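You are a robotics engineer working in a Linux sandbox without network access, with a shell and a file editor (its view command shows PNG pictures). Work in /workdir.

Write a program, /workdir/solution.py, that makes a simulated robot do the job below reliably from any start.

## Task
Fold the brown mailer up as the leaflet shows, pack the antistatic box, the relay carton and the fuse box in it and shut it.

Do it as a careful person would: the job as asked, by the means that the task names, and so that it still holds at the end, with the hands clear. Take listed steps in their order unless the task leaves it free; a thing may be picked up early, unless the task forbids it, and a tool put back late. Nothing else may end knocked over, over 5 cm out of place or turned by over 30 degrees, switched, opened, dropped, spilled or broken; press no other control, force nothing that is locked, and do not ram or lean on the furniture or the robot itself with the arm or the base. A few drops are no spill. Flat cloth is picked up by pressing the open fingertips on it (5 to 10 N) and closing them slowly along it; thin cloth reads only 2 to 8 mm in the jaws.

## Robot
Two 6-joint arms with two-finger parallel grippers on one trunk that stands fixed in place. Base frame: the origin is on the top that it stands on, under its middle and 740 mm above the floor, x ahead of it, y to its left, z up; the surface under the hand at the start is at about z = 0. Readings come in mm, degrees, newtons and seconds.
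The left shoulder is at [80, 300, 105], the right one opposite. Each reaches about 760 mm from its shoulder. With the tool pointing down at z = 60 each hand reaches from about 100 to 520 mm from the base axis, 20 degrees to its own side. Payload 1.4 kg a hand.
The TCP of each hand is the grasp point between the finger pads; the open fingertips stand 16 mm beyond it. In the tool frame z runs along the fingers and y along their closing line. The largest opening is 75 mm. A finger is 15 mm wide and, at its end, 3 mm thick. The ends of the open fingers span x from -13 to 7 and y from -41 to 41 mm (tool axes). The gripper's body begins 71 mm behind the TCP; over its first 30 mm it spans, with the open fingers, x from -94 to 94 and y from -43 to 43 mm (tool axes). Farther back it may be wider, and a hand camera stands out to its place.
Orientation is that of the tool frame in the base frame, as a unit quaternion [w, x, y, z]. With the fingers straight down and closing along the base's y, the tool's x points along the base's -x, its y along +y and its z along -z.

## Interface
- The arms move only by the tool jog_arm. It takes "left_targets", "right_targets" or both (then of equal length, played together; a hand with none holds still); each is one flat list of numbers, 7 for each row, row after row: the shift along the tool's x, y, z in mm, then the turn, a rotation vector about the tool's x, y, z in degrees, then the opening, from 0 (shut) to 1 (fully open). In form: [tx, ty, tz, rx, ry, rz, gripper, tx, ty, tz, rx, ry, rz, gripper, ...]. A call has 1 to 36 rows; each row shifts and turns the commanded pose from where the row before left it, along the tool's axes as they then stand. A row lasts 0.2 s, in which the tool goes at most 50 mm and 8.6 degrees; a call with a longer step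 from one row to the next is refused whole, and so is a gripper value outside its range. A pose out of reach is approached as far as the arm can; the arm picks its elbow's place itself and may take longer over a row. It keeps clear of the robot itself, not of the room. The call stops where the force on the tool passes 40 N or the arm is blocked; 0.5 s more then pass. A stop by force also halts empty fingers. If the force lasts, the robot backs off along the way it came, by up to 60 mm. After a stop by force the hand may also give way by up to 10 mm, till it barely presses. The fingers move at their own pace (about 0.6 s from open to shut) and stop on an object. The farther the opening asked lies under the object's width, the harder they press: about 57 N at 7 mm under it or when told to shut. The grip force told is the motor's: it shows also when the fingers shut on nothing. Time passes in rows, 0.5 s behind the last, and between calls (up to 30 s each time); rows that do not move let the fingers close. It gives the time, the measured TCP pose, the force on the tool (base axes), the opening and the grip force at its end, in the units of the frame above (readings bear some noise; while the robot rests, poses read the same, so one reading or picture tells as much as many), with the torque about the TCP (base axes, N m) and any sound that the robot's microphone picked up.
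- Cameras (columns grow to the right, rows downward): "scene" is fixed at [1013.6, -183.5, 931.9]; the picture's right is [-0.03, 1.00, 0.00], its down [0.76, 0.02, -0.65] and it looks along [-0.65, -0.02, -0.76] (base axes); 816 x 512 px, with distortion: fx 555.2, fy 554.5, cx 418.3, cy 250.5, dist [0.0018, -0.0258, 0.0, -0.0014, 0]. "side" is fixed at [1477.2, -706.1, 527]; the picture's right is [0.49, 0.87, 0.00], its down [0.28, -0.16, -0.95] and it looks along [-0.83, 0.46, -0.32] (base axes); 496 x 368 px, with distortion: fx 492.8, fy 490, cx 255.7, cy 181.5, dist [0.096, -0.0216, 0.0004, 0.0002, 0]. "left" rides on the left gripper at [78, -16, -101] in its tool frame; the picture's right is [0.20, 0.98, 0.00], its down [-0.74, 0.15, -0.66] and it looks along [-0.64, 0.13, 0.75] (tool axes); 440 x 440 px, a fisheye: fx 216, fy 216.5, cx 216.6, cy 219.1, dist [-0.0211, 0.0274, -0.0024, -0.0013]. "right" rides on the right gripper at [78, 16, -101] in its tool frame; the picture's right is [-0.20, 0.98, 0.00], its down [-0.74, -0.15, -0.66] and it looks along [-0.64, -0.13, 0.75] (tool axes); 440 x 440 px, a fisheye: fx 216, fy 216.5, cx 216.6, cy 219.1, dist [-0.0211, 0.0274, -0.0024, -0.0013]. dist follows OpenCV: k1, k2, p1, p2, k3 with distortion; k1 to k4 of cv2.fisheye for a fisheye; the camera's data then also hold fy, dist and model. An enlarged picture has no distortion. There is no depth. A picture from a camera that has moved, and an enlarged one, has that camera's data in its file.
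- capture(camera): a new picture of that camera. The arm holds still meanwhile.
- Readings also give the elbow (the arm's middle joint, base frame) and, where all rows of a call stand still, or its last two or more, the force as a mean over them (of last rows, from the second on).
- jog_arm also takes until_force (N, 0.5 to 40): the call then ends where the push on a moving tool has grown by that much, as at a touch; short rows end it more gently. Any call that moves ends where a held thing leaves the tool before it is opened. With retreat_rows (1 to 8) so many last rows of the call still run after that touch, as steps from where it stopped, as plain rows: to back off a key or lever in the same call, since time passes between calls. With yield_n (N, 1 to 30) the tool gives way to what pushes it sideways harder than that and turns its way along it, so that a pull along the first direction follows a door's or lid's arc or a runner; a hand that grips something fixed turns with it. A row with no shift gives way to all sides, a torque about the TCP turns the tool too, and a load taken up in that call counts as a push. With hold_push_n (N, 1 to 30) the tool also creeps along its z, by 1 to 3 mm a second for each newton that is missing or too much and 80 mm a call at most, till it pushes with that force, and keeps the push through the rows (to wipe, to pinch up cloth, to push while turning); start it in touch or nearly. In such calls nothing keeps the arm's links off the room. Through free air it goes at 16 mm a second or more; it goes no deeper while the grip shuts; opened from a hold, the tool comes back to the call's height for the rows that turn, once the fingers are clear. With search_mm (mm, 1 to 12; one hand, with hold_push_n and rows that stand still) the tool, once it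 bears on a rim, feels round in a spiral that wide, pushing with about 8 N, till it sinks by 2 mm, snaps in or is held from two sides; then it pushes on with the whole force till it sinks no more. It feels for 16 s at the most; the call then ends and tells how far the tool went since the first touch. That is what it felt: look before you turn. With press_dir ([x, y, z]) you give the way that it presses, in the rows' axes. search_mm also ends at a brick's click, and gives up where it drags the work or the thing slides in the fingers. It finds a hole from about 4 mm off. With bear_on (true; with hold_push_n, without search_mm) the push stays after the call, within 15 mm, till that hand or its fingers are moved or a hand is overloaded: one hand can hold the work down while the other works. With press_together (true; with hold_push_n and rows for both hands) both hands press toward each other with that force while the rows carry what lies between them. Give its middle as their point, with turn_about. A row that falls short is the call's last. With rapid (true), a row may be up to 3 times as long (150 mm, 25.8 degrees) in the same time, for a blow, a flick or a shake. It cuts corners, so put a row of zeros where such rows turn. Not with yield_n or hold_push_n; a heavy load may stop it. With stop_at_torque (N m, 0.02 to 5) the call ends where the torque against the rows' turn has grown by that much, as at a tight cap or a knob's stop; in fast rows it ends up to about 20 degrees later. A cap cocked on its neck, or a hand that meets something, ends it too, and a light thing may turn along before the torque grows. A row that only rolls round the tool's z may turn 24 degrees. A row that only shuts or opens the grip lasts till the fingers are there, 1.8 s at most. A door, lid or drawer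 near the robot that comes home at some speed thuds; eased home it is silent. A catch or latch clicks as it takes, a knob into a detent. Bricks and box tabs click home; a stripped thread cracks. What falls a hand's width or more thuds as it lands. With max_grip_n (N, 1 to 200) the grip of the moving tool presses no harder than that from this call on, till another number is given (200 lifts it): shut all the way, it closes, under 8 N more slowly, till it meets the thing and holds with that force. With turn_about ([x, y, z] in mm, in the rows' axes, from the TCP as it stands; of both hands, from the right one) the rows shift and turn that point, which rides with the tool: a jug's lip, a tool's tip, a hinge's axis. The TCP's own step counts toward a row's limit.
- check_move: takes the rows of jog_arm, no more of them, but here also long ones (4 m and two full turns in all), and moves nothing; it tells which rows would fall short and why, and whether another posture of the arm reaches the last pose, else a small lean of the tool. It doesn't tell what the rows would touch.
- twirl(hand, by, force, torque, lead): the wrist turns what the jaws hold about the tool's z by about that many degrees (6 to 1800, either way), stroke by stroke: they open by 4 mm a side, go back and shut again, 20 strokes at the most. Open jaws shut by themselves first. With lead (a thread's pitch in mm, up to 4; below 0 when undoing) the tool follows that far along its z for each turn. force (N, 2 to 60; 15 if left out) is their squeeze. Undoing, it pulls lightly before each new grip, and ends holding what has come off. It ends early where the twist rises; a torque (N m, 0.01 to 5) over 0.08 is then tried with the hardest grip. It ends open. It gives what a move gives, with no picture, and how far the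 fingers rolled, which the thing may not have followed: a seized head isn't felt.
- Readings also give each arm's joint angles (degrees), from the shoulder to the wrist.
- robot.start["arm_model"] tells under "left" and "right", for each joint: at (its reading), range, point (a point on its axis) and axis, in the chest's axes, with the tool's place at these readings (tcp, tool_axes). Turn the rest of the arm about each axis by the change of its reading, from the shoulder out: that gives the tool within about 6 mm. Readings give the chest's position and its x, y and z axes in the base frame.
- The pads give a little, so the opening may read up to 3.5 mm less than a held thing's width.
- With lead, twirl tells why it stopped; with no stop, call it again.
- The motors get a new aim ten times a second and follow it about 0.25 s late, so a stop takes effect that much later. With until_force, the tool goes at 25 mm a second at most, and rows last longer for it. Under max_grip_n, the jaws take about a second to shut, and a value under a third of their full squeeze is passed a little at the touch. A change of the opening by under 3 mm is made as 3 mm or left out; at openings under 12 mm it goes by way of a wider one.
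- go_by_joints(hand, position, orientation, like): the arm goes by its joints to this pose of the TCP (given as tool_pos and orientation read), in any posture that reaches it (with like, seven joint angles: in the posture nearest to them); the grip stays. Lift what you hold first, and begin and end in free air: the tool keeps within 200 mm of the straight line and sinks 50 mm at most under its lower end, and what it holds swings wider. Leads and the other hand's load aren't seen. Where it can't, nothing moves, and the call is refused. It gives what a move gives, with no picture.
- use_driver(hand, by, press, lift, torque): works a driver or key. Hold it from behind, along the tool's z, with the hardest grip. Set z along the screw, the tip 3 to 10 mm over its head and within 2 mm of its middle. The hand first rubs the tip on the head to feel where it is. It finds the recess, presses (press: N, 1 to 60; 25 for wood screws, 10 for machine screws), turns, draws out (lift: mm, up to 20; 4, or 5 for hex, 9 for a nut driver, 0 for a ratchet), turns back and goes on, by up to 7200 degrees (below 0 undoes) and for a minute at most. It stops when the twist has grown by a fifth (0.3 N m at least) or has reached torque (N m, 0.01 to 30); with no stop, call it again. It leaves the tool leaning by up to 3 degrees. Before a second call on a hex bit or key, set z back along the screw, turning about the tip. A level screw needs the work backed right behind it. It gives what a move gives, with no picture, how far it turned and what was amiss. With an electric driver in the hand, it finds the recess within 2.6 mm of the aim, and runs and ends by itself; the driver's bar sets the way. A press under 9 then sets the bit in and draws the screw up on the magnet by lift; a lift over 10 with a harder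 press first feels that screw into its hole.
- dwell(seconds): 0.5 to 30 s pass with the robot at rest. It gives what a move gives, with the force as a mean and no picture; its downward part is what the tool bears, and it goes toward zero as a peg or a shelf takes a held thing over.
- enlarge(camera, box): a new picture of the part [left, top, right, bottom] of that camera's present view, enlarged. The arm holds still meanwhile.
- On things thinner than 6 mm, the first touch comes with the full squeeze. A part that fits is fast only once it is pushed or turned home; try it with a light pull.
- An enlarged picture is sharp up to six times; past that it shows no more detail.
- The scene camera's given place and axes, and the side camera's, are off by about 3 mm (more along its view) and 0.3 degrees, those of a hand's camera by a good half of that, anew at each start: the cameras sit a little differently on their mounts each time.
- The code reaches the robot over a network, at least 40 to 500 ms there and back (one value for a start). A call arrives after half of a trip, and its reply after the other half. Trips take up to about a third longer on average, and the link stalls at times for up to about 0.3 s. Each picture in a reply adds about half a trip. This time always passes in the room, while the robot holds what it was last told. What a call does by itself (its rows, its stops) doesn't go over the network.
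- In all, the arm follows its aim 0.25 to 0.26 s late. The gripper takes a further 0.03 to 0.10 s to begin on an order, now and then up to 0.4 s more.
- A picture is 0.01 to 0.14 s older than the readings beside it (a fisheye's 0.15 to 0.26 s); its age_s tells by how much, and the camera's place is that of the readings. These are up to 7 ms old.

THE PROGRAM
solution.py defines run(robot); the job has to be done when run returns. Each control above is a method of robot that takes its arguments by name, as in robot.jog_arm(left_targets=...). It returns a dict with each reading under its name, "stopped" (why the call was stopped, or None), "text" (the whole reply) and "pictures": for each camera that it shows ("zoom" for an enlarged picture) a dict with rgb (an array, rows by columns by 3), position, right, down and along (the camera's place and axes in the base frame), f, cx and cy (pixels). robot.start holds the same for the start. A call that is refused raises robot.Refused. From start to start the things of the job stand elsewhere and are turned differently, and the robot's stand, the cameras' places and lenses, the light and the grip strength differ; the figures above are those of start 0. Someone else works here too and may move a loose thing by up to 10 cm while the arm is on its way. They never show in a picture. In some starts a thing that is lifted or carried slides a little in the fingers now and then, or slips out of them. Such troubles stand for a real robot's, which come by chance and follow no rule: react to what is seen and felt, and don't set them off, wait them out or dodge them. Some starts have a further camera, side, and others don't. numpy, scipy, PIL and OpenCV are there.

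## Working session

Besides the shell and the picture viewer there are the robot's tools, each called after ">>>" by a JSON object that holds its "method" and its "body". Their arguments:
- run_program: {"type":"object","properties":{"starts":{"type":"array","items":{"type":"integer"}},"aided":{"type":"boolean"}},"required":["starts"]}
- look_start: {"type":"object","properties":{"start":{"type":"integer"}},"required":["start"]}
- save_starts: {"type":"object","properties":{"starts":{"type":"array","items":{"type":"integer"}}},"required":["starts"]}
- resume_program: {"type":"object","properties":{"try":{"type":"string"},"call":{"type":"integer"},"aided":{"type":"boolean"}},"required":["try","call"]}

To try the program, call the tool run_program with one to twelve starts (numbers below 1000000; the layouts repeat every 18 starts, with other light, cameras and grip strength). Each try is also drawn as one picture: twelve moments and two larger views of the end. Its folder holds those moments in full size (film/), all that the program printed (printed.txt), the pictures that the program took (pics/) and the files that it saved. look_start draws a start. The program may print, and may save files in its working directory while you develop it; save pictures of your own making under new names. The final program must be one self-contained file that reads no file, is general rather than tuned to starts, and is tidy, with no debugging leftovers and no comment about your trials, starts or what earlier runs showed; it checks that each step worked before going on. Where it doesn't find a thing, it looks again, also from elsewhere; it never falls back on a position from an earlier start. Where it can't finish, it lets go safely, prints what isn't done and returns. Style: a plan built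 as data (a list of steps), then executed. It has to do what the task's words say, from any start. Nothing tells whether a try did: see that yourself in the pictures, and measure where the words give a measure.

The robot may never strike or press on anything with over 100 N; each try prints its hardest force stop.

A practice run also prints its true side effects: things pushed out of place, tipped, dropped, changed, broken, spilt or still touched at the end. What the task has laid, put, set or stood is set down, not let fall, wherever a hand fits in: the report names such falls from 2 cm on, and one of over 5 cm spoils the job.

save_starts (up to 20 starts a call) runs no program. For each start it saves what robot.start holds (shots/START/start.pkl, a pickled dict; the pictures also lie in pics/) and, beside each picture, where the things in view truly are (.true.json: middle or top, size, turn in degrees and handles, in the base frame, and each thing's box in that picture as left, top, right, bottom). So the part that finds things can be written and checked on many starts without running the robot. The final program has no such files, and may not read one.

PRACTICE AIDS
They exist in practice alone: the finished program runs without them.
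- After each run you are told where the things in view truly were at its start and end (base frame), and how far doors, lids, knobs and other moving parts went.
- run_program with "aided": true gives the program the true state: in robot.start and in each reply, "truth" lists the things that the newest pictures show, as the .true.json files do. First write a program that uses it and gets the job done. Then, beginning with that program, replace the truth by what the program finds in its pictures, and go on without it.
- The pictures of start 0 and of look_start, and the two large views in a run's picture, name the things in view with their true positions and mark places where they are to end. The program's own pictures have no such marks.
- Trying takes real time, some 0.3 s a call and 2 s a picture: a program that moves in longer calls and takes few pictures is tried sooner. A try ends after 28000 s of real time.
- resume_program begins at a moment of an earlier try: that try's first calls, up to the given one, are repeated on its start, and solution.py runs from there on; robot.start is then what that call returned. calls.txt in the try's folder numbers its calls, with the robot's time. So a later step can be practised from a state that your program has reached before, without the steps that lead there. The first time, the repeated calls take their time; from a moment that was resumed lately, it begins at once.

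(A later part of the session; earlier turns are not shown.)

```bash
cd /workdir; cat src/job.py src/plan.py
```

```text
from fold import *


# ---------------------------------------------------------------- the job

STAGES = ((388, 65, 82), (290, 32, 90), (365, 35, 90))      # x, y, yaw of the mailer, worked left of the middle
SLOTS = {"antistatic box": (31, 26), "relay carton": (-48, -30), "fuse box": (42, -32)}     # X toward the packing hand
LANES = ((0, disc(185, 200, 45)), (1, disc(50, -175, 55)), (2, disc(160, 115, 72)), (2, disc(295, 168, 22)),
         (2, disc(258, -12, 28)))            # stage, and where the hands come low in it


def grasp(flip, pitch):
    """The tool's pose in an item's frame: closing across its width, the wrist pitched toward the camera."""
    return at((0, 0, 3.5 + 6 * abs(sin(pitch))), lean(flip, pitch, flip))


class Job:
    def __init__(self, robot):
        self.rig = Rig(robot)
        self.eyes = Eyes(self.rig)
        self.hands = {h: Hand(self, h) for h in HANDS}
        self.items = [Item(name, *spec) for name, spec in ITEMS.items()]
        self.M = self.table = self.packer = self.near = self.far = None
        self.angles, self.locks = dict.fromkeys(PANELS, 0.0), {"+": 0, "-": 0}
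        self.stage, self.measured, self.lanes, self.carried = -1, False, LANES, None

    def note(self, *args):
        pass

    # ---- finding things

    def survey(self):
        """Find blank, table and items, and choose where to work."""
        views = [self.eyes.capture("scene")]
        self.M, share = find_blank(views)
        if share < 0.6:
            self.rig.move(**{h: [Way(at((240, 420 * s, 130), lean(180, 10, 180)), straight=False)] for h, s in zip(HANDS, (1, -1))})
            views += [self.eyes.capture(c) for c in self.eyes.fixed]
            self.M, share = find_blank(views)
            if share < 0.5:
                raise Failed("the flat mailer is nowhere to be seen")
        views = self.calibrate(((300, 150, 140, 0), (380, 160, 120, 50), (270, 190, 170, -45)))
        self.table = find_table([v for v in views if v.camera == "scene"])
        if self.table is None:
            raise Failed("the table is not to be seen")
        self.packer = self.hands["right"]
        for item in self.items:
            if not self.spot(item, views):
                self.search(item)
        away = -1 if np.mean([item.T[1, 3] for item in self.items]) > self.M[1, 3] else 1
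        self.packer = self.hands["right" if away > 0 else "left"]
        support = lambda s: min(depth(self.table, p) for p in apply(self.stages(s)[2], [(100, -20, 0), (-100, -20, 0), (0, -60, 0)]))
        side = away if support(away) > min(5, support(-away)) else -away
        self.places = self.stages(side)
        self.near, self.far = (self.hands[h] for h in HANDS[::side])

    @staticmethod
    def stages(side):
        return [place(x, side * y, 90 + side * (yaw - 90)) for x, y, yaw in STAGES]

    def calibrate(self, stations):
        """Look at the flat blank from several sides, and learn from that where it and the hands truly are."""
        middle, views = apply(self.M, (0, 40, 0)), []
        for x, y, z, roll in stations:
            ways = {}
            for h, s in zip(HANDS, (1, -1)):
                p = np.array([x, s * np.clip(s * middle[1] + y, -50, 400), z])
                tilt = np.degrees(np.arctan2(np.linalg.norm((p - middle)[:2]), z + 60))
                ways[h] = [Way(at(p, lean(bearing(p - middle), min(tilt, 55), 180 + s * roll)), 75, straight=False)]
            self.rig.move(still=1, **ways)
            views += [self.eyes.capture(c) for c in (*HANDS, "scene")]
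        M, share = find_blank(views[-1:])
        if share > 0.6 and np.linalg.norm(apply(M, (0, 40, 0)) - middle) > 35:
            self.M = M
            raise Failed("the mailer has been moved")
        views += [v for v in (self.eyes.enlarge(c, apply(self.M, lifted(1.1 * BLANK))) for c in self.eyes.fixed) if v]
        self.M = self.eyes.calibrate(views, self.M)
        return views

    def measure_flat(self):
        self.calibrate(((330, 150, 120, 0), (400, 170, 110, 55), (300, 230, 90, -50), (260, 140, 160, 60), (400, 260, 100, 10)))
        self.measured = True

    def spot(self, item, views, z=0, near=None):
        """Take the item's pose from the best of those views that agree on it."""
        found = [f for f in (find_item(v, item, front_part(self.table, 150), z, near) for v in views) if f and f[1] < 4.5]
        backers = lambda T: sum(np.linalg.norm(T[:3, 3] - other[:3, 3]) < 25 for other, _ in found)
        if found:
            item.T = min(found, key=lambda f: f[1] - 1.5 * backers(f[0]))[0]
        return bool(found)

    def search(self, item):
        hand = self.packer
        for x, y, toward, tilt in ((300, 300, 180, 10), (380, 380, 160, 35), (220, 420, 180, 5), (380, 200, 150, 35), (230, 190, 110, 25)):
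            s = hand.sign
            hand.go(Way(at((x, s * y, 150), lean(s * toward, tilt, 180)), 75, straight=False), still=1)
            if self.spot(item, [self.eyes.capture(c) for c in (hand.name, *self.eyes.fixed)]):
                return
        raise Failed(f"the {item.name} is nowhere to be seen")

    def look(self, expected=None):
        """Stand both hands off and measure where the mailer lies and how its creases stand."""
        for farther in (0, 50, 0):
            self.rig.move(still=1, **{h: [hand.home(farther)] for h, hand in self.hands.items()})
            upright = self.angles["back"] > 30 or "back" in (expected or {})
            extent = apply(self.M, [(x, y, 0) for x in (-260, 260) for y in (-150, 150)] + [(0, 150, 260 * upright), (0, 330 * (self.angles["back"] < 30), 0)])
            views = [self.eyes.capture(h) for h in HANDS] + [self.eyes.enlarge(c, extent) for c in self.eyes.fixed]
            if self.measure([view for view in views if view], expected or {}):
                return
        raise Failed("the mailer can't be made out")

    def measure(self, views, expected):
        fit = track(self.eyes, views, self.M, self.angles, expected)
        self.note(f"share {fit.share:.2f}")
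        if fit.share < 0.5:
            return False
        for item in filter(self.is_in_box, self.items):
            item.T = fit.M @ inv(self.M) @ item.T
        self.M = fit.M
        self.angles.update(fit.angles)
        for h, hand in self.hands.items():
            hand.arm.correct(self.eyes.errors[h][6:] + fit.errors[h])
            self.locks[hand.side] *= is_rolled(self.angles, hand.side)
        return True

    # ---- moving things about

    def room(self, item):
        """For each cell of the table, how far it is from where this item would be in the way."""
        taken = [other.outline() for other in self.items if other is not item]
        stops = [self.M] + self.places[self.stage + 1:]
        for i, (A, B) in enumerate(zip(stops, stops[1:] + stops[-1:])):
            outline = BLANK if self.stage + i < 0 else np.minimum(BLANK, (250, 90))
            taken += [apply(blend(A, B, s), lifted(outline)) for s in np.linspace(0, 1, 12)]
        taken += [apply(self.places[stage], lifted(lane * (s, 1))) for stage, lane in self.lanes if stage >= self.stage for s in (1, -1)]
        taken += [disc(0, 0, 60), disc(60, 300, 70), disc(60, -300, 70)]
        taken += [np.array([(25, y), (95, y), (95, 2 * y), (25, 2 * y)]) for y in (200, -200)]
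        free = cv2.dilate(cover([self.table]), np.ones((7, 7))) & (1 - cover(taken))
        return cv2.distanceTransform(free, cv2.DIST_L2, 5) * CELL

    @staticmethod
    def margin(item, room, x, y, yaw):
        """The least room round the item and the fingers beside it, if it lay at (x, y, yaw)."""
        length, width = item.size[:2] / 2
        points = [(a * length, b * width) for a in (-1, -0.5, 0, 0.5, 1) for b in (-1, 0, 1)] + [(0, width + 10), (0, -width - 10)]
        cells = (np.stack([x, y], -1)[..., None, :] + apply(place(0, 0, yaw), lifted(points))[:, :2] - CORNER) / CELL
        cells = np.clip(np.round(cells).astype(int), 0, np.array(room.shape) - 1)
        return room[cells[..., 0], cells[..., 1]].min(-1)

    def grasps(self, T, pitches):
        """The grasps by which the packing hand can take up an item that lies at T."""
        for pitch in pitches:
            for flip in (0, 180):
                if self.can_reach(T @ grasp(flip, pitch)):
                    yield grasp(flip, pitch)

    def can_reach(self, T):
        return all(self.packer.arm.solve(pose(z * UP) @ T) is not None for z in (0, 45))

    def is_ready(self, item):
        """Out of the mailer's way, and lying so that it can be packed."""
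        return self.margin(item, self.room(item), *item.T[:2, 3], heading(item.T)) > 5 and any(True for _ in self.grasps(item.T, [20]))

    def parking(self, item, held):
        """A free place where an item that is held by grasp `held` can be set down and taken up again."""
        room, shoulder = self.room(item), self.packer.arm.points[0, :2]
        x, y = CELLS[::2, ::2, 0].ravel(), CELLS[::2, ::2, 1].ravel()
        radius = np.hypot(x - shoulder[0], y - shoulder[1])
        within = (radius > 175) & (radius < 470) & (x > 130) & (cover([front_part(self.table, 190)])[::2, ::2].ravel() > 0)
        x, y, radius = x[within], y[within], radius[within]
        ample, options = np.clip(room[::2, ::2].ravel()[within].max() / 5, 12, 25), []
        aside = 0.05 * (np.abs(y) - 0.6 * x) - 0.1 * np.maximum(radius - 340, 0)
        for yaw in range(0, 360, 15):
            camera = wrap(yaw + heading(held) - np.degrees(np.arctan2(y - shoulder[1], x - shoulder[0])) - 180)
            margin = self.margin(item, room, x, y, yaw)
            score = np.minimum(margin, ample) + aside - 0.02 * np.maximum(np.abs(camera) - 55, 0)
            options += [(score[i], x[i], y[i], yaw) for i in np.flatnonzero((margin > 9) & (np.abs(camera) < 95))]
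        tried = []
        for _, *spot in sorted(options, reverse=True):
            if all(np.abs(np.subtract(spot, old)).max() > 20 for old in tried):
                tried.append(spot)
                if self.can_reach(place(*spot) @ held) and any(True for _ in self.grasps(place(*spot), [20])):
                    return place(*spot)
                if len(tried) > 25:
                    break
        return None

    def approach(self, item, choose):
        """Hover over the item as `choose` says, and look again until it lies where it was thought to."""
        hand = self.packer
        for _ in range(4):
            held = choose()
            if held is None:
                return None
            before = item.T
            hand.reach(Way(pose(55 * UP) @ before @ held, 75, straight=False), within=2.5)
            if not self.spot(item, [self.eyes.capture(hand.name)], near=before[:3, 3]):
                hand.lift(150)
                self.search(item)
            turn = wrap(heading(item.T) - heading(before))
            item.T = item.T @ place(0, 0, 180 * (abs(turn) > 90))
            if np.linalg.norm(item.T[:3, 3] - before[:3, 3]) < 15 and abs(wrap(heading(item.T) - heading(before))) < 12:
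                return held
        raise Failed(f"the {item.name} doesn't keep its place")

    def pick(self, item, held, height):
        hand, T = self.packer, item.T @ held
        hand.reach(Way(pose(24 * UP) @ T, min(75, item.size[1] + 22)))
        hand.reach(Way(T), speed=80)
        hand.grip(0, 25, 6)
        self.check_held(item)
        self.carried = item, T
        hand.go(Way(pose(25 * UP) @ T), Way(pose(height * UP) @ T), speed=120)
        self.check_held(item)

    def holds(self, item):
        return abs(self.packer.arm.opening - item.size[1] + 1) < 5 and self.packer.arm.squeeze > 3

    def check_held(self, item):
        if not self.holds(item):
            raise Failed(f"the {item.name} is not in the fingers")

    def put(self, item, T, opening, height):
        """Lower the tool to pose T, let the item go and rise."""
        hand = self.packer
        hand.reach(Way(pose(12 * UP) @ T), speed=100)
        self.check_held(item)
        hand.go(Way(T, force=-1.0 * UP), speed=40, still=2)
        self.carried = None
        hand.grip(item.size[1] + opening, 200)
        hand.go(Way(T), Way(T @ pose((0, 0, -height))), speed=100)

    def set_aside(self, item):
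        """Carry the item to a free place; False if there is none for it yet."""
        def choose():
            for held in self.grasps(item.T, (20, 0, 35, -15)):
                goal[:] = [self.parking(item, held)]
                if goal[0] is not None:
                    return held

        goal = []
        held = self.approach(item, choose)
        if held is None:
            return False
        self.pick(item, held, 55)
        item.T = goal[0]
        self.packer.go(Way(pose(55 * UP) @ item.T @ held, straight=False))
        self.put(item, item.T @ held, 16, 60)
        return True

    def draw_near(self, item):
        """Press on an item that can't be grasped where it lies, and draw it toward the middle of the arm's reach."""
        def choose():
            out = item.T[:2, 3] - hand.arm.points[0, :2]
            tilt = np.interp(np.linalg.norm(out), (150, 300, 450, 620), (-25, 10, 20, 50))
            return inv(item.T) @ at(apply(item.T, item.size[2] * UP), lean(bearing(-out), tilt, bearing(-out)))

        hand = self.packer
        held = self.approach(item, choose)
        T, start = item.T @ held, item.T[:3, 3]
        others = [other for other in self.items if other is not item]

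        def worth(shift):
            path = [start + s * shift for s in np.linspace(0.2, 1, 5)]
            room = min(min(depth(self.table, p), np.linalg.norm(p) - 80, *(-depth(o.outline(), p) for o in others)) for p in path)
            radius = np.linalg.norm((start + shift - hand.arm.points[0])[:2])
            return min(room - item.size[0] / 2, 10) - 0.3 * max(abs(radius - 330) - 100, 0) - 0.02 * np.linalg.norm(shift)

        shift = max((d * np.array([cos(a), sin(a), 0]) for a in range(0, 360, 15) for d in (60, 100, 140, 180)), key=worth)
        hand.reach(Way(pose(12 * UP) @ T, 14))
        hand.go(Way(T), Way(T, force=-6 * UP), speed=50, still=1)
        hand.go(Way(pose(shift) @ T, force=2 * unit(shift) - 6 * UP), speed=70, still=1)
        hand.lift(75)
        item.T = pose(shift) @ item.T

    def clear_one(self, items):
        """Deal with one of the items that isn't ready."""
        waiting = [item for item in items if not self.is_ready(item)]
        for item in waiting:
            if self.set_aside(item):
                return
        stuck = [item for item in waiting if not any(True for _ in self.grasps(item.T, (20, 0, 35, -15)))]
        if stuck:
            self.draw_near(stuck[0])
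        elif self.lanes:
            self.lanes = ()
        else:
            raise Failed("there is no free place on the table")

    def press_points(self, goal):
        """Two points of the mailer, and tool axes, by which the hands can slide it to `goal`."""
        path = [blend(self.M, goal, s) for s in (0, 0.25, 0.5, 0.75, 1)]
        flat = self.angles["back"] < 30
        points = [(x, y, 3) for x in range(-210, 211, 30) for y in range(-105, 300, 30) if depth(BLANK, (x, y)) > 27] if flat else \
                 [(hand.sign * x, y, z) for hand in self.hands.values() for x, y, z in
                  ([(105, -25, 71)] if self.angles["outer" + hand.side] > 60 else [(85, 0, 3), (125, 0, 3), (140, 0, 3)])]
        points = np.array([p for p in points if all(depth(self.table, q) > 12 and np.linalg.norm(q) > 170 for q in (apply(M, p) for M in path))])
        tracks, usable = np.array([apply(M, points) for M in path]), {}
        for h in HANDS:
            radius = np.linalg.norm((tracks - self.rig.arm[h].points[0])[..., :2], axis=-1)
            usable[h] = np.flatnonzero((radius.min(0) > 235) & (radius.max(0) < 500))
        score = lambda i, j: min((tracks[:, i, 1] - tracks[:, j, 1]).min(), 290) - 0.3 * np.linalg.norm((points[i] + points[j]) / 2 - (0, 20, 3))
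        for pair in sorted(((i, j) for i in usable["left"] for j in usable["right"]), key=lambda pair: -score(*pair))[:15]:
            if (tracks[:, pair[0], 1] - tracks[:, pair[1], 1]).min() < 165:
                continue
            choice = {}
            for h, i, s in zip(HANDS, pair, (1, -1)):
                arm = self.rig.arm[h]
                out = (tracks[:, i] - arm.points[0])[:, :2]
                tilt = np.interp(np.linalg.norm(out, axis=1).max(), (300, 500), (8, 25))
                R = lean(bearing(-out[2]), tilt, bearing(-out[2])) if flat else lean(90 * s, 20, 90 * s + 8 * s)
                if all(arm.solve(at(p, R), 50) is not None for p in tracks[::2, i]):
                    choice[h] = (points[i], R)
            if len(choice) == 2:
                return choice
        return None

    def slide(self, stage):
        """Press on the mailer with both hands and slide it to the place of this stage, or as far as they can."""
        for share in (1, 0.7, 0.45, 0.25):
            goal = blend(self.M, self.places[stage], 1.1 * share)
            choice = self.press_points(goal)
            if choice:
                break
        else:
            raise Failed("the hands can't slide the mailer from where it lies")
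        start, move, force = self.M, self.rig.move, 9
        on = lambda h, M, shift=0: at(apply(M, choice[h][0]) + shift, choice[h][1])
        move(still=1, **{h: [Way(on(h, start, 110 * UP), 0, straight=False), Way(on(h, start, 14 * UP))] for h in HANDS})
        move(speed=50, still=1, **{h: [Way(on(h, start)), Way(on(h, start), force=-force * UP)] for h in HANDS})
        lag = lambda h, M: (apply(M, choice[h][0]) - self.rig.arm[h].tip()) * (1, 1, 0)
        off = {h: -lag(h, start) for h in HANDS}
        push = {h: 0.35 * force * unit(lag(h, goal) + off[h] + 1e-6) - force * UP for h in HANDS}
        move(speed=70, still=1, **{h: [Way(on(h, blend(start, goal, s), off[h]), force=push[h]) for s in (0.02, 0.25, 0.5, 0.75, 1)] for h in HANDS})
        extra = dict.fromkeys(HANDS, 0)
        for _ in range(3):
            left = {h: lag(h, goal) + off[h] for h in HANDS}
            self.note(f"slide {choice['left'][0]} {choice['right'][0]} {left['left']} {left['right']} z {[self.rig.arm[h].tip()[2].round() for h in HANDS]}")
            if max(np.linalg.norm(v) for v in left.values()) < 3:
                break
            extra = {h: extra[h] + left[h] for h in HANDS}
            move(speed=40, still=1, **{h: [Way(on(h, goal, off[h] + extra[h]), force=push[h])] for h in HANDS})
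        now = {h: self.rig.arm[h].true() for h in HANDS}
        move(speed=100, **{h: [Way(now[h], force=-force * UP), Way(now[h]), Way(pose(105 * UP) @ now[h])] for h in HANDS})
        self.M, self.stage = blend(start, goal, 0.88), max(self.stage, stage - (share < 1))

    def is_at(self, stage, within=14):
        return np.linalg.norm(apply(inv(self.M) @ self.places[stage], [(-150, 0, 0), (150, 0, 0)]) - [(-150, 0, 0), (150, 0, 0)], axis=1).max() < within

    def pack(self, item):
        """Take the item up and lay it in its place in the box, the wrist leaning away from the nearest wall."""
        hand, (x, y) = self.packer, SLOTS[item.name]
        beside = Way(at((270, 290 * hand.sign, 115), lean(180, 8, 180)), straight=False)
        hand.go(beside)
        held = self.approach(item, lambda: next(self.grasps(item.T, [20]), None))
        if held is None:
            return self.clear_one([item])
        self.pick(item, held, 110)
        roll = 15 * np.sign(y)
        T = pose((x, y, 3 + item.size[1] / 2 * sin(15)), rot([roll, 0, 0])) @ grasp(0, 20)
        over = lambda p, opening=None: hand.to(p, T[:3, :3], opening)
        hand.go(beside, hand.to((205, -25, 125), lean(0, 25, 0), straight=False))
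        self.check_held(item)
        hand.reach(over((x + 8, 0.3 * y, 105)))
        self.check_held(item)
        hand.go(hand.way(T @ pose((0, 0, -30))), speed=80)
        self.put(item, hand.way(T).T, 9, 55)
        item.T = self.M @ pose((hand.sign * x, y, 3))
        hand.go(over((x - 5, 0, 110), 75), still=2)
        seen = self.spot(item, [self.eyes.capture(hand.name)], 3, item.T[:3, 3])
        hand.go(over((x + 35, 0, 120)), hand.to((205, -25, 140), lean(0, 35, 20)))
        if not seen:
            self.search(item)

    def is_in_box(self, item):
        return self.stage == 2 and (np.abs(apply(inv(self.M), item.T[:3, 3])[:2]) < (100, 65)).all()

    def is_packed(self, item):
        corners = apply(inv(self.M), lifted(item.outline()))
        return np.abs(corners[:, 0]).max() < 93 and corners[:, 1].min() > -60 and corners[:, 1].max() < 68

    # ---- the steps that fold

    def hold_floor(self, hand, y=-12):
        hand.hold((38, y, 3), lean(0, 32, 0), 18, 36)

    def hold_rim(self, hand, y=-38, opening=36):
        for x in (95, 87):
            hand.hold((x, y, 68), lean(0, 62, 0), 18, opening, EDGE)
            self.note("rim", hand)
            if hand.lag()[2] > -12:
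                return
            hand.lift()
        raise Failed("the hand slips off the side wall")

    def other(self, hand):
        return self.near if hand is self.far else self.far

    def ear(self, hand, wall):
        loose = not is_rolled(self.angles, self.other(hand).side)
        self.hold_floor(self.other(hand), 24 if loose and wall == "back" else -12)      # there a finger keeps the wall from tipping in
        fold_ear(hand, wall, self.angles[wall], self.angles[wall + " ear" + hand.side], 170 if loose else 163)
        self.other(hand).lift()

    def overhangs(self, hand):
        """Whether the end of the side panel lies beyond the table's edge."""
        return depth(self.table, apply(hand.world(), (238, -6, 0))) < -4

    def is_loose(self, hand):
        """Whether fingers can get under the end of the side panel."""
        ends = [apply(frame("inner" + hand.side, self.angles), (248 * hand.sign, 0, 0))[2], self.angles["outer" + hand.side] - 15]
        return self.overhangs(hand) or max(ends) > 10

    def stand(self, hand):
        self.hold_floor(self.other(hand))
        raise_side(hand, self.overhangs(hand))
        self.other(hand).lift()

    def side(self, hand):
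        holder, rolled = self.other(hand), is_rolled(self.angles, hand.side)
        if rolled or is_rolled(self.angles, holder.side):
            self.hold_floor(holder)
        else:
            hold_front(holder, self.angles["front"])
        self.rig.heard = ""
        if rolled:
            hand.reach(at_side(hand, 85, 110, 0, 36, straight=False), at_side(hand, 85, 26, 0, 36))
        else:
            roll_side(hand)
        lock_side(hand)
        holder.lift(opening=36)
        self.locks[hand.side] += max(self.rig.heard.count("click"), 0.7)

    def is_half_up(self, hand):
        return self.angles["outer" + hand.side] > 10 and not self.is_locked(hand)

    def is_locked(self, hand):
        """Both tabs have clicked, or the wall has been pressed home three times."""
        return self.locks[hand.side] >= 2

    def on_lid(self, hand, action):
        self.hold_rim(self.other(hand))
        action(hand, self.angles["lid"] + self.angles["back"] - 89)
        self.other(hand).lift()

    def shut(self):
        self.hold_rim(self.near, -46, 18)
        shut_lid(self.far, self.near, self.angles["lid"] + self.angles["back"] - 89, self.angles["tuck"])

    def let_go(self):
        """After a mishap: put back what is carried, open the fingers and draw the hands away, the one that presses last."""
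        for hand in sorted(self.hands.values(), key=lambda hand: np.abs(hand.arm.bend).max()):
            arm = hand.arm
            for escape in (-30 * arm.true()[:3, 2], 20 * UP + 30 * unit((arm.tip() - arm.points[0]) * (1, 1, 0))):
                try:
                    hand.ease()
                    if hand is self.packer and self.carried and self.holds(self.carried[0]):
                        item, T = self.carried
                        hand.lift()
                        hand.go(Way(pose(100 * UP) @ T, straight=False))
                        self.put(item, T, 16, 30)
                    hand.grip(min(75, arm.opening + 25), 200, 3)
                    hand.go(Way(pose(escape) @ arm.true()), speed=80)
                    hand.lift()
                    break
                except Failed:
                    continue
from job import *


# ---------------------------------------------------------------- the plan

class Step:
    """`act` is repeated until `done`. `creases` gives (least, usual, most) degrees for the creases that it works on,
    and `needs` the earlier steps that must still hold."""

    def __init__(self, name, act, *args, creases=None, done=None, unless=None, needs=(), tries=3, look=True):
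        self.name, self.act, self.args, self.creases = name, act, args, creases or {}
        self.check, self.unless, self.needs, self.tries, self.look = done, unless, needs, tries, look

    def done(self, job):
        if self.unless and self.unless():
            return True
        return all(low <= job.angles[c] <= high for c, (low, _, high) in self.creases.items()) and (not self.check or self.check())


def make_plan(job):
    near, far = job.near, job.far
    plan = [
        Step("set the things aside", job.clear_one, job.items, done=lambda: all(map(job.is_ready, job.items)), tries=10, look=False),
        Step("slide the blank in front of the robot", job.slide, 0, done=lambda: job.is_at(0), tries=5),
        Step("measure it there", job.measure_flat, done=lambda: job.measured, look=False),
        Step("pry up a lid wing", pry, near, (-155.4, 207), (-1, 0), 58.4, (0, 1), 60, creases={"wing" + far.side: (17, 27, 60)}),
        Step("raise the back wall", raise_back, far, near, job.angles,
             creases={"back": (70, 83, 100), "lid": (-40, -14, 15), "back ear+": (-180, -38, 180), "back ear-": (-180, -38, 180),
                      "wing" + far.side: (-180, 6, 180)}),
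        Step("draw the mailer near", job.slide, 1, done=lambda: job.is_at(1)),
        Step("pry up the front wall", pry, near, (60, -134), (0, -1), 67.4, (1, 0), 35, creases={"front": (7, 10, 120)}, tries=5),
        Step("raise the front wall", raise_front, near, far,
             creases={"front": (77, 88, 110), "front ear+": (-180, -41, 180), "front ear-": (-180, -41, 180)}),
        Step("push the mailer out", job.slide, 2, done=lambda: job.is_at(2)),
    ]
    walls = []
    for hand in (far, near):
        k = hand.side
        before = [
            Step("fold a back ear in", job.ear, hand, "back", creases={"back ear" + k: (72, 84, 120)}),
            Step("fold a front ear in", job.ear, hand, "front", creases={"front ear" + k: (72, 84, 120)}),
            Step("pry up a side panel", pry, hand, (250, -35), (1, 0), 67, (0, 1), 40, creases={"inner" + k: (7, 13, 120)},
                 unless=partial(job.is_loose, hand)),
        ]
        stand = Step("stand a side panel up", job.stand, hand, needs=before,
                     creases={"outer" + k: (30, 50, 120), "inner" + k: (-180, 14, 180)})
        walls.append(Step("roll a side wall over and lock it", job.side, hand, done=partial(job.is_locked, hand), needs=[stand], tries=4,
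                          creases={"outer" + k: (72, 90, 120), "inner" + k: (-180, 95, 180), "front": (-180, 89, 180), "back": (-180, 88, 180)}))
        plan += before + [stand, walls[-1]]
    plan += [Step("pack the " + item.name, job.pack, item, done=partial(job.is_packed, item), needs=walls, tries=5) for item in job.items]
    flaps = [
        Step("crease the tuck flap", job.on_lid, far, crease_tuck, creases={"tuck": (40, 57, 100), "lid": (-60, -12, 22)}),
        Step("crease a lid wing", job.on_lid, near, crease_wing, creases={"wing" + near.side: (84, 92, 115)}),
        Step("crease a lid wing", job.on_lid, far, crease_wing, creases={"wing" + far.side: (84, 92, 115)}),
    ]
    tuck = Step("tuck the lid in", job.shut, creases={"lid": (72, 91, 100), "tuck": (-180, 89, 180)}, needs=walls + flaps, tries=4)
    return plan + flaps + [tuck, Step("press the lid home", press_lid, far, creases={"lid": (86, 91, 100)}, needs=[tuck])]


def carry_out(job, step):
    for _ in range(step.tries):
        if step.done(job):
            return
        for earlier in step.needs:
            carry_out(job, earlier)
        for action in (partial(attempt, job, step), partial(inspect, job, step)):
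            try:
                action()
            except Failed as trouble:
                print(f"{step.name}: {trouble}")
                job.let_go()
    if not step.done(job):
        raise Failed(step.name)


def attempt(job, step):
    if step.creases and not job.is_at(job.stage, 35) and not any(map(job.is_half_up, job.hands.values())):
        job.slide(job.stage)
        job.look()
    step.act(*step.args)


def inspect(job, step):
    if step.look:
        job.look({crease: usual for crease, (_, usual, _) in step.creases.items()})


def run(robot):
    job = Job(robot)
    plan = [Step("find the mailer and the things", job.survey, done=lambda: job.near is not None, look=False)]
    try:
        carry_out(job, plan[0])
        plan = make_plan(job)
        while plan:
            carry_out(job, plan[0])
            del plan[0]
    except Failed:
        job.let_go()
        print("Not done: " + "; ".join(step.name for step in plan))
```

```bash
cd /workdir; cat src/shape.py src/track.py
```

```text
from core import *


# ---------------------------------------------------------------- the mailer
# Its frame: X along the base, +Y toward the lid. A panel is (parent, point on its hinge, way out, outline).

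def arc(x, y, radius, first, last, count):
    return [(x + radius * cos(a), y + radius * sin(a)) for a in np.linspace(first, last, count)]


def disc(x, y, radius):
    return np.array(arc(x, y, radius, 0, 330, 12))


def mirrored(points, flip):
    points = np.array(points, float)
    return np.vstack([points, points[::-1] * flip])


PANELS = {
    "base": (None, None, None, mirrored([(108.3, -66.6), (108.3, 66.6)], (-1, 1))),
    "front": ("base", (0, -66.6), (0, -1), mirrored([*arc(0, -134, 11, 60, 0, 2), (105, -134), (105, -66.6)], (-1, 1))),
    "back": ("base", (0, 66.6), (0, 1), mirrored([(105, 66.6), (105, 134.6)], (-1, 1))),
    "lid": ("back", (0, 134.6), (0, 1), mirrored([(97, 134.6), (97, 263.5)], (-1, 1))),
    "tuck": ("lid", (0, 263.5), (0, 1), mirrored([(92.8, 263.5), *arc(70.8, 303.5, 22, 0, 90, 4)], (-1, 1))),
}
for s, k in ((1, "+"), (-1, "-")):
    for name, parent, hinge, outline in (
            ("outer", "base", 108.3, mirrored([(108.3, 68), (176.3, 68)], (1, -1))),
            ("top", "outer" + k, 176.3, mirrored([(176.3, 63.6), (183, 63.6)], (1, -1))),
            ("inner", "top" + k, 183, mirrored([(183, 63.6), (248, 60)], (1, -1))),
            ("front ear", "front", 105, [(105, -69.5), (105, -132.5), (142, -130), (166, -117), (166, -70)]),
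            ("back ear", "back", 105, [(105, 69.5), (105, 132.5), (142, 130), (166, 117), (166, 70)]),
            ("wing", "lid", 97, [(97, 135), (112, 140), (124, 148), (140, 165), (155.4, 190), (155.4, 236), (97, 257)])):
        PANELS[name + k] = (parent, (s * hinge, 0), (s, 0), np.array(outline, float) * (s, 1))

BLANK = mirrored([*arc(0, -134, 11, 90, 0, 4), (105, -134), (105, -132.5), (142, -130), (166, -117), (166, -73),
                  (163, -69.5), (176.3, -68), (176.3, -63.6), (248, -60), (248, -46.5), (250, -45), (250, -25),
                  (248, -23), (248, 23), (250, 25), (250, 45), (248, 46.5), (248, 60), (176.3, 63.6), (176.3, 68),
                  (163, 69.5), (166, 73), (166, 117), (142, 130), (105, 132.5), (105, 134.6), (100, 136), (112, 140),
                  (124, 148), (140, 165), (155.4, 190), (155.4, 236), (97, 257), (97, 263.3), (92.8, 263.3),
                  *arc(70.8, 303.5, 22, 0, 90, 5)], (-1, 1))


def frame(panel, angles):
    """Takes a panel's points on the flat blank to where they are with the creases at `angles`."""
    parent, hinge, out, _ = PANELS[panel]
    if parent is None:
        return np.eye(4)
    p, R = np.array([*hinge, 1.5]), rot(np.array([out[1], -out[0], 0]) * angles.get(panel, 0))
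    return frame(parent, angles) @ pose(p - R @ p, R)


def lifted(points, z=0.0):
    return np.c_[points, np.zeros(len(points)) + z]


def depth(outline, point):
    """How far (mm) a point lies inside an outline; below 0 outside."""
    return cv2.pointPolygonTest(np.asarray(outline, np.float32)[:, :2].copy(), (float(point[0]), float(point[1])), True)


def along(outline, step):
    """Points along an anticlockwise outline, with their outward normals."""
    points, normals = [], []
    for a, b in zip(outline, np.roll(outline, -1, 0)):
        length = np.linalg.norm(b - a)
        if length >= 8:
            t, count = (b - a) / length, max(1, int((length - 3) / step))
            points += [a + (1.5 + (i + 0.5) / count * (length - 3)) * t for i in range(count)]
            normals += [(t[1], -t[0])] * count
    return np.array(points), np.array(normals)


class Item:
    def __init__(self, name, size, tint):
        self.name, self.size, self.tint = name, np.array(size, float), np.array(tint)
        self.corners = np.array([(x, y, z) for z in (0, 1) for x, y in ((.5, .5), (-.5, .5), (-.5, -.5), (.5, -.5))]) * size
        self.T = None

    def outline(self, T=None):
        return apply(self.T if T is None else T, self.corners[:4])[:, :2]


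CARD_TINT = np.array([0.092, -0.073])        # tints are (log red/green, log blue/green), less the table's
ITEMS = {"antistatic box": ((105, 54, 18), (0.30, 0.26)),
         "relay carton": ((70, 45, 18), (-0.50, 0.65)),
         "fuse box": ((56, 36, 17), (0.07, -0.72))}
from sight import *


# ---------------------------------------------------------------- following the mailer as it is folded

CREASES = [name for name in PANELS if name != "base"]
SWING = {"front": (0, 130), "back": (0, 130), "lid": (-60, 100), "tuck": (-30, 110), "outer": (0, 110), "inner": (-12, 100),
         "front ear": (-80, 140), "back ear": (-80, 140), "wing": (-30, 130)}
DOUBLED = {"top": 84, "inner": 95, "front ear": 90, "back ear": 90}      # the creases in a side wall that is folded double
SCANNED = [crease for crease in CREASES if crease.rstrip("+-") in SWING]


def build_edges():
    """Points along every panel's edges (panel, place, way out), and every panel as a set of half planes."""
    owners, points, normals, planes = [], [], [], np.zeros((len(PANELS), 12, 3))
    for i, (*_, outline) in enumerate(PANELS.values()):
        outline = outline[::int(np.sign(cv2.contourArea(outline.astype(np.float32), True)))]
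        p, n = along(outline, 8)
        owners, points, normals = owners + [i] * len(p), points + list(p), normals + list(n)
        hull = cv2.convexHull(outline.astype(np.float32))[:, 0]
        for k, (a, b) in enumerate(zip(hull, np.roll(hull, -1, 0))):
            out = unit((b - a)[::-1] * (1, -1))
            planes[i, k] = *out, -out @ a
    return np.array(owners), lifted(np.array(points), 1.5), lifted(np.array(normals)), planes


def hangs_on(panel, crease):
    return panel == crease or (panel != "base" and hangs_on(PANELS[panel][0], crease))


OWNER, SPOT, OUT, HALF_PLANES = build_edges()
MOVES = {crease: np.array([hangs_on(panel, crease) for panel in PANELS])[OWNER] for crease in PANELS}


def frames(angles):
    return np.array([frame(panel, angles) for panel in PANELS])


def first_hit(F, eye, points):
    """How far (mm) the first panel on the line of sight through each point lies behind it; below 0 before it."""
    rays, origins = (points - eye) @ F[:, :3, :3], np.einsum("pi,pij->pj", eye - F[:, :3, 3], F[:, :3, :3])
    share = (1.5 - origins[:, 2:]) / (rays[..., 2] + 1e-9)
    hits = origins[:, None, :2] + share[..., None] * rays[..., :2]
    inside = (HALF_PLANES[..., :2] @ hits.transpose(0, 2, 1) + HALF_PLANES[..., 2:]).max(1) <= 0
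    share = np.where(inside & (share > 0), share, np.inf)
    first = share.argmin(0), np.arange(len(points))
    return (share[first] - 1) * (np.abs(rays[..., 2][first]) + 1e-9)


class Contour:
    """Those of the chosen edge points that stand out from what is behind them, for a view from T (mailer frame)."""

    def __init__(self, view, T, F, chosen):
        self.view, self.T = view, T
        index, eye = np.flatnonzero(chosen), self.T[:3, 3]
        R = F[OWNER[index], :3, :3]
        middle = np.einsum("nij,nj->ni", R, SPOT[index]) + F[OWNER[index], :3, 3]
        out, face = np.einsum("nij,nj->ni", R, OUT[index]), R[..., 2]
        across = np.cross(np.cross(face, out), middle - eye)
        across *= (np.sign((across * out).sum(1)) / (np.linalg.norm(across, axis=1) + 1e-9))[:, None]
        points = middle + 1.5 * np.sign((across * face).sum(1, keepdims=True)) * face
        beside, upon = first_hit(F, eye, np.r_[points + 2 * across, middle - out]).reshape(2, -1)
        keep = (beside > 6) & (upon > -1) & view.holds(view.project(points, self.T), 6)
        self.index, self.points, self.across, self.open = index[keep], points[keep], across[keep], np.isinf(beside[keep])
        self.broad = (across * out).sum(1)[keep] > 0.15

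    def profile(self, offsets):
        """What the picture shows at these distances (mm) outside each point."""
        pixels = self.view.project(self.points[:, None] + np.array(offsets)[:, None] * self.across[:, None], self.T)
        return (sample(image, pixels) for image in self.view.maps)

    def support(self):
        """For each point, how much the picture speaks for an edge there (up to 1) or against it (down to -1)."""
        if not len(self.points):
            return np.zeros(0)
        shade, card, table = self.profile((-6.0, -3.0, 3.0, 6.0))
        step = np.linalg.norm(np.diff(shade, axis=1), axis=-1) @ (-1, 1, -1)
        return self.broad * (card[:, 1] * np.where(self.open, 1 - 1.7 * card[:, 2], np.clip(14 * step - 0.4, -0.5, 0.8)) - table[:, 1])

    def match(self, reach):
        """For each point, how far outside it (mm) the picture's edge lies, and whether there is one."""
        if not len(self.points):
            return np.zeros(0), np.zeros(0, bool)
        steps = np.arange(-reach - 3, reach + 3.1, 0.5)
        shade, card, _ = self.profile(steps)
        strength = np.linalg.norm(gaussian_filter1d(shade, 2, axis=1, order=1), axis=-1)
        strength = strength[:, 6:-6] - 0.5 * (strength[:, :-12] + strength[:, 12:])
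        peaks = (strength >= np.roll(strength, 1, 1)) & (strength >= np.roll(strength, -1, 1)) & (strength > 0.005)
        peaks &= (card[:, :-12] > 0.5) & ((card[:, 12:] < 0.5) == self.open[:, None])
        worth = peaks * np.minimum(strength, 0.02) * (1 - 0.7 * np.abs(steps[6:-6]) / reach)
        return steps[6 + worth.argmax(1)], worth.max(1) > 0


def is_rolled(angles, side):
    """Whether a side wall stands folded double; no other stays upright."""
    return angles["outer" + side] > 72


def is_hidden(angles, crease):
    return crease[:-1] in DOUBLED and is_rolled(angles, crease[-1])


def bent(angles, changes):
    """The angles with some changed, and with what follows from that for the hidden creases."""
    angles = {**angles, **changes}
    return {c: DOUBLED[c[:-1]] if is_hidden(angles, c) else angle for c, angle in angles.items()}


class Fit:
    """The mailer's pose and creases, and small corrections of the cameras' places, fitted to a set of views."""

    def __init__(self, eyes, views, M, angles):
        self.eyes, self.views, self.M, self.angles = eyes, views, M, dict(angles)
        self.errors = {view.camera: np.zeros(6) for view in views}
        self.places = [view.T for view in views]

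    def contours(self, angles, chosen):
        F = frames(angles)
        return [Contour(view, inv(self.M) @ T, F, chosen) for view, T in zip(self.views, self.places)]

    def support(self, angles, crease="base"):
        return np.concatenate([c.support() for c in self.contours(angles, MOVES[crease])])

    def find_pose(self, chosen, reach, step):
        """Try poses within `reach` mm for the one at which the chosen edges best part card from the rest."""
        shifts, turns = np.arange(-reach, reach + 1, step), np.arange(-reach, reach + 1, step) / 3
        grid = lifted(np.stack(np.meshgrid(shifts, shifts), -1).reshape(-1, 2))
        scores = np.zeros((len(turns), len(grid))) - 0.02 * (np.linalg.norm(grid, axis=1) + 3 * np.abs(turns)[:, None])
        for c in self.contours(self.angles, chosen):
            points, across = c.points[c.open][::2], c.across[c.open][::2]
            for score, turn in zip(scores, turns if len(points) else ()):
                inside, outside = (c.view.project((points + s * 0.6 * step * across) @ rot([0, 0, turn]).T + grid[:, None], c.T) for s in (-1, 1))
                score += (sample(c.view.maps[1], inside) * (1 - sample(c.view.maps[1], outside)) * c.view.holds(outside)).sum(1)
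        turn, shift = np.unravel_index(np.argmax(scores), scores.shape)
        self.M = self.M @ place(*grid[shift, :2], turns[turn])

    def scan(self, angles, crease):
        """The angles with this crease where the views best support the panels that hang on it."""
        if is_hidden(angles, crease):
            return bent(angles, {})
        low, high = SWING[crease.rstrip("+-")]
        top = lambda a: {"top" + crease[-1]: max(a - 18, 0)} if crease.startswith("inner") else {}      # it bends along with the inner wall
        tries = [bent(angles, {crease: a, **top(a)}) for a in np.arange(low, high + 1, 4.0)] + [angles]
        return max(tries, key=lambda a: self.support(a, crease).sum() + 3 * (a is angles))

    def refine(self, loose, reaches):
        """Least squares on the edges' offsets; every unknown is a screw motion of the edge points."""
        start, moved = self.angles, np.zeros(3)
        spread = np.r_[30, 30, 10, [15 if c in loose else 2.5 for c in CREASES],
                       np.concatenate([(0.25, 0.25, 0.3, 0.8, 0.8, 0.8) if v.camera in HANDS else (0.08, 0.08, 0.08, 1, 1, 2) for v in self.views])]
        for reach in reaches:
            F, rows, offsets = frames(self.angles), [], []
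            hinges = [(F[i + 1, :3, :3] @ (PANELS[c][2][1], -PANELS[c][2][0], 0), apply(F[i + 1], (*PANELS[c][1], 1.5))) for i, c in enumerate(CREASES)]
            for k, c in enumerate(self.contours(self.angles, MOVES["base"])):
                offset, found = c.match(reach)
                turning = lambda axis, p: np.radians((np.cross(axis, c.points - p) * c.across).sum(1))
                J = np.zeros((len(offset), len(spread)))
                J[:, :3 + len(CREASES)] = np.transpose([*c.across.T[:2], turning(UP, 0), *[turning(*hinge) * MOVES[crease][c.index] for hinge, crease in zip(hinges, CREASES)]])
                if c.view.camera in HANDS:
                    _, P, A = self.eyes.rig.arm[c.view.camera].chain(c.view.posture[0] + self.eyes.errors[c.view.camera][6:])
                    camera = [turning(a, p) for a, p in zip(A @ self.M[:3, :3], apply(inv(self.M), P))]
                else:
                    camera = [turning(a, c.T[:3, 3]) for a in c.T[:3, :3].T] + [c.across @ a for a in c.T[:3, :3].T]
                J[:, 3 + len(CREASES) + 6 * k:][:, :6] = -np.transpose(camera)
                rows, offsets = rows + [J[found]], offsets + [offset[found]]
            J, offsets, x = np.vstack(rows), np.concatenate(offsets), np.zeros(len(spread))
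            so_far = np.r_[moved, [self.angles[c] - start[c] for c in CREASES], np.concatenate(list(self.errors.values()))]
            for scale in (reach, reach / 3, max(reach / 6, 0.8)):
                weights = 0.3 / (1 + ((offsets - J @ x) / scale) ** 2)
                information = (J.T * weights) @ J + np.diag(spread ** -2.0)
                x = np.linalg.solve(information, (J.T * weights) @ offsets - so_far / spread ** 2)
            moved, self.M = moved + x[:3], self.M @ place(*x[:3])
            self.angles = bent(self.angles, {c: self.angles[c] + d for c, d in zip(CREASES, x[3:])})
            for k, (view, d) in enumerate(zip(self.views, x[3 + len(CREASES):].reshape(-1, 6))):
                error = self.errors[view.camera] = self.errors[view.camera] + d
                self.places[k] = (self.eyes.true_place(view, self.eyes.errors[view.camera] + np.r_[np.zeros(6), error])
                                  if view.camera in HANDS else view.T @ nudge(np.roll(error, 3)))

    def solve(self, expected, doubtful, search):
        """Scan the `doubtful` creases, both as they were and as `expected`, then any other that doesn't fit."""
        if search:
            steady = MOVES["base"] & ~np.any([MOVES[c] for c in doubtful], axis=0)
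            self.find_pose(steady, 96, 12)
            self.find_pose(steady, 12, 4)
        guesses, loose = [self.angles] + [bent(self.angles, expected)] * bool(expected), set(doubtful)
        for crease in filter(loose.__contains__, SCANNED):
            guesses = [self.scan(angles, crease) for angles in guesses]
        self.angles = max(guesses, key=lambda angles: self.support(angles).sum())
        self.refine(loose, (9, 6, 4))
        for crease in SCANNED:
            support = self.support(self.angles, crease)
            if support.sum() < 0.4 * np.abs(support).sum() - 1:
                self.angles = self.scan(self.angles, crease)
                loose.add(crease)
        self.refine(loose, (5, 3, 3))
        support = self.support(self.angles)
        self.worth, self.share = support.sum(), support.sum() / (np.abs(support).sum() + 30)
        return self


def track(eyes, views, M, angles, expected):
    """The best fit to the views, from the mailer's last known state and the angles that the last step aimed at."""
    for view in views:
        tint = cv2.blur(view.tint, (3, 3)) - view.table
        share = tint @ CARD_TINT / (CARD_TINT @ CARD_TINT)
        card = (share > 0.55) & (share < 4) & (np.abs(tint @ unit(CARD_TINT[::-1] * (-1, 1))) < 0.04 + 0.025 * share)
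        table = ~card & (np.linalg.norm(tint, axis=-1) < 0.055)
        view.maps = [m.astype(np.float32) for m in (np.dstack([view.log[..., 1], 1.5 * view.tint]), card, table)]
    best = Fit(eyes, views, M, angles).solve(expected, expected, True)
    flaps = [c for c in CREASES if c[-1] in "+-"]
    for doubtful, search in (({*flaps, *expected}, True), (CREASES, False)):
        if best.share < 0.72:
            best = max(best, Fit(eyes, views, M, angles).solve(expected, doubtful, search), key=lambda fit: fit.worth)
    return best
```

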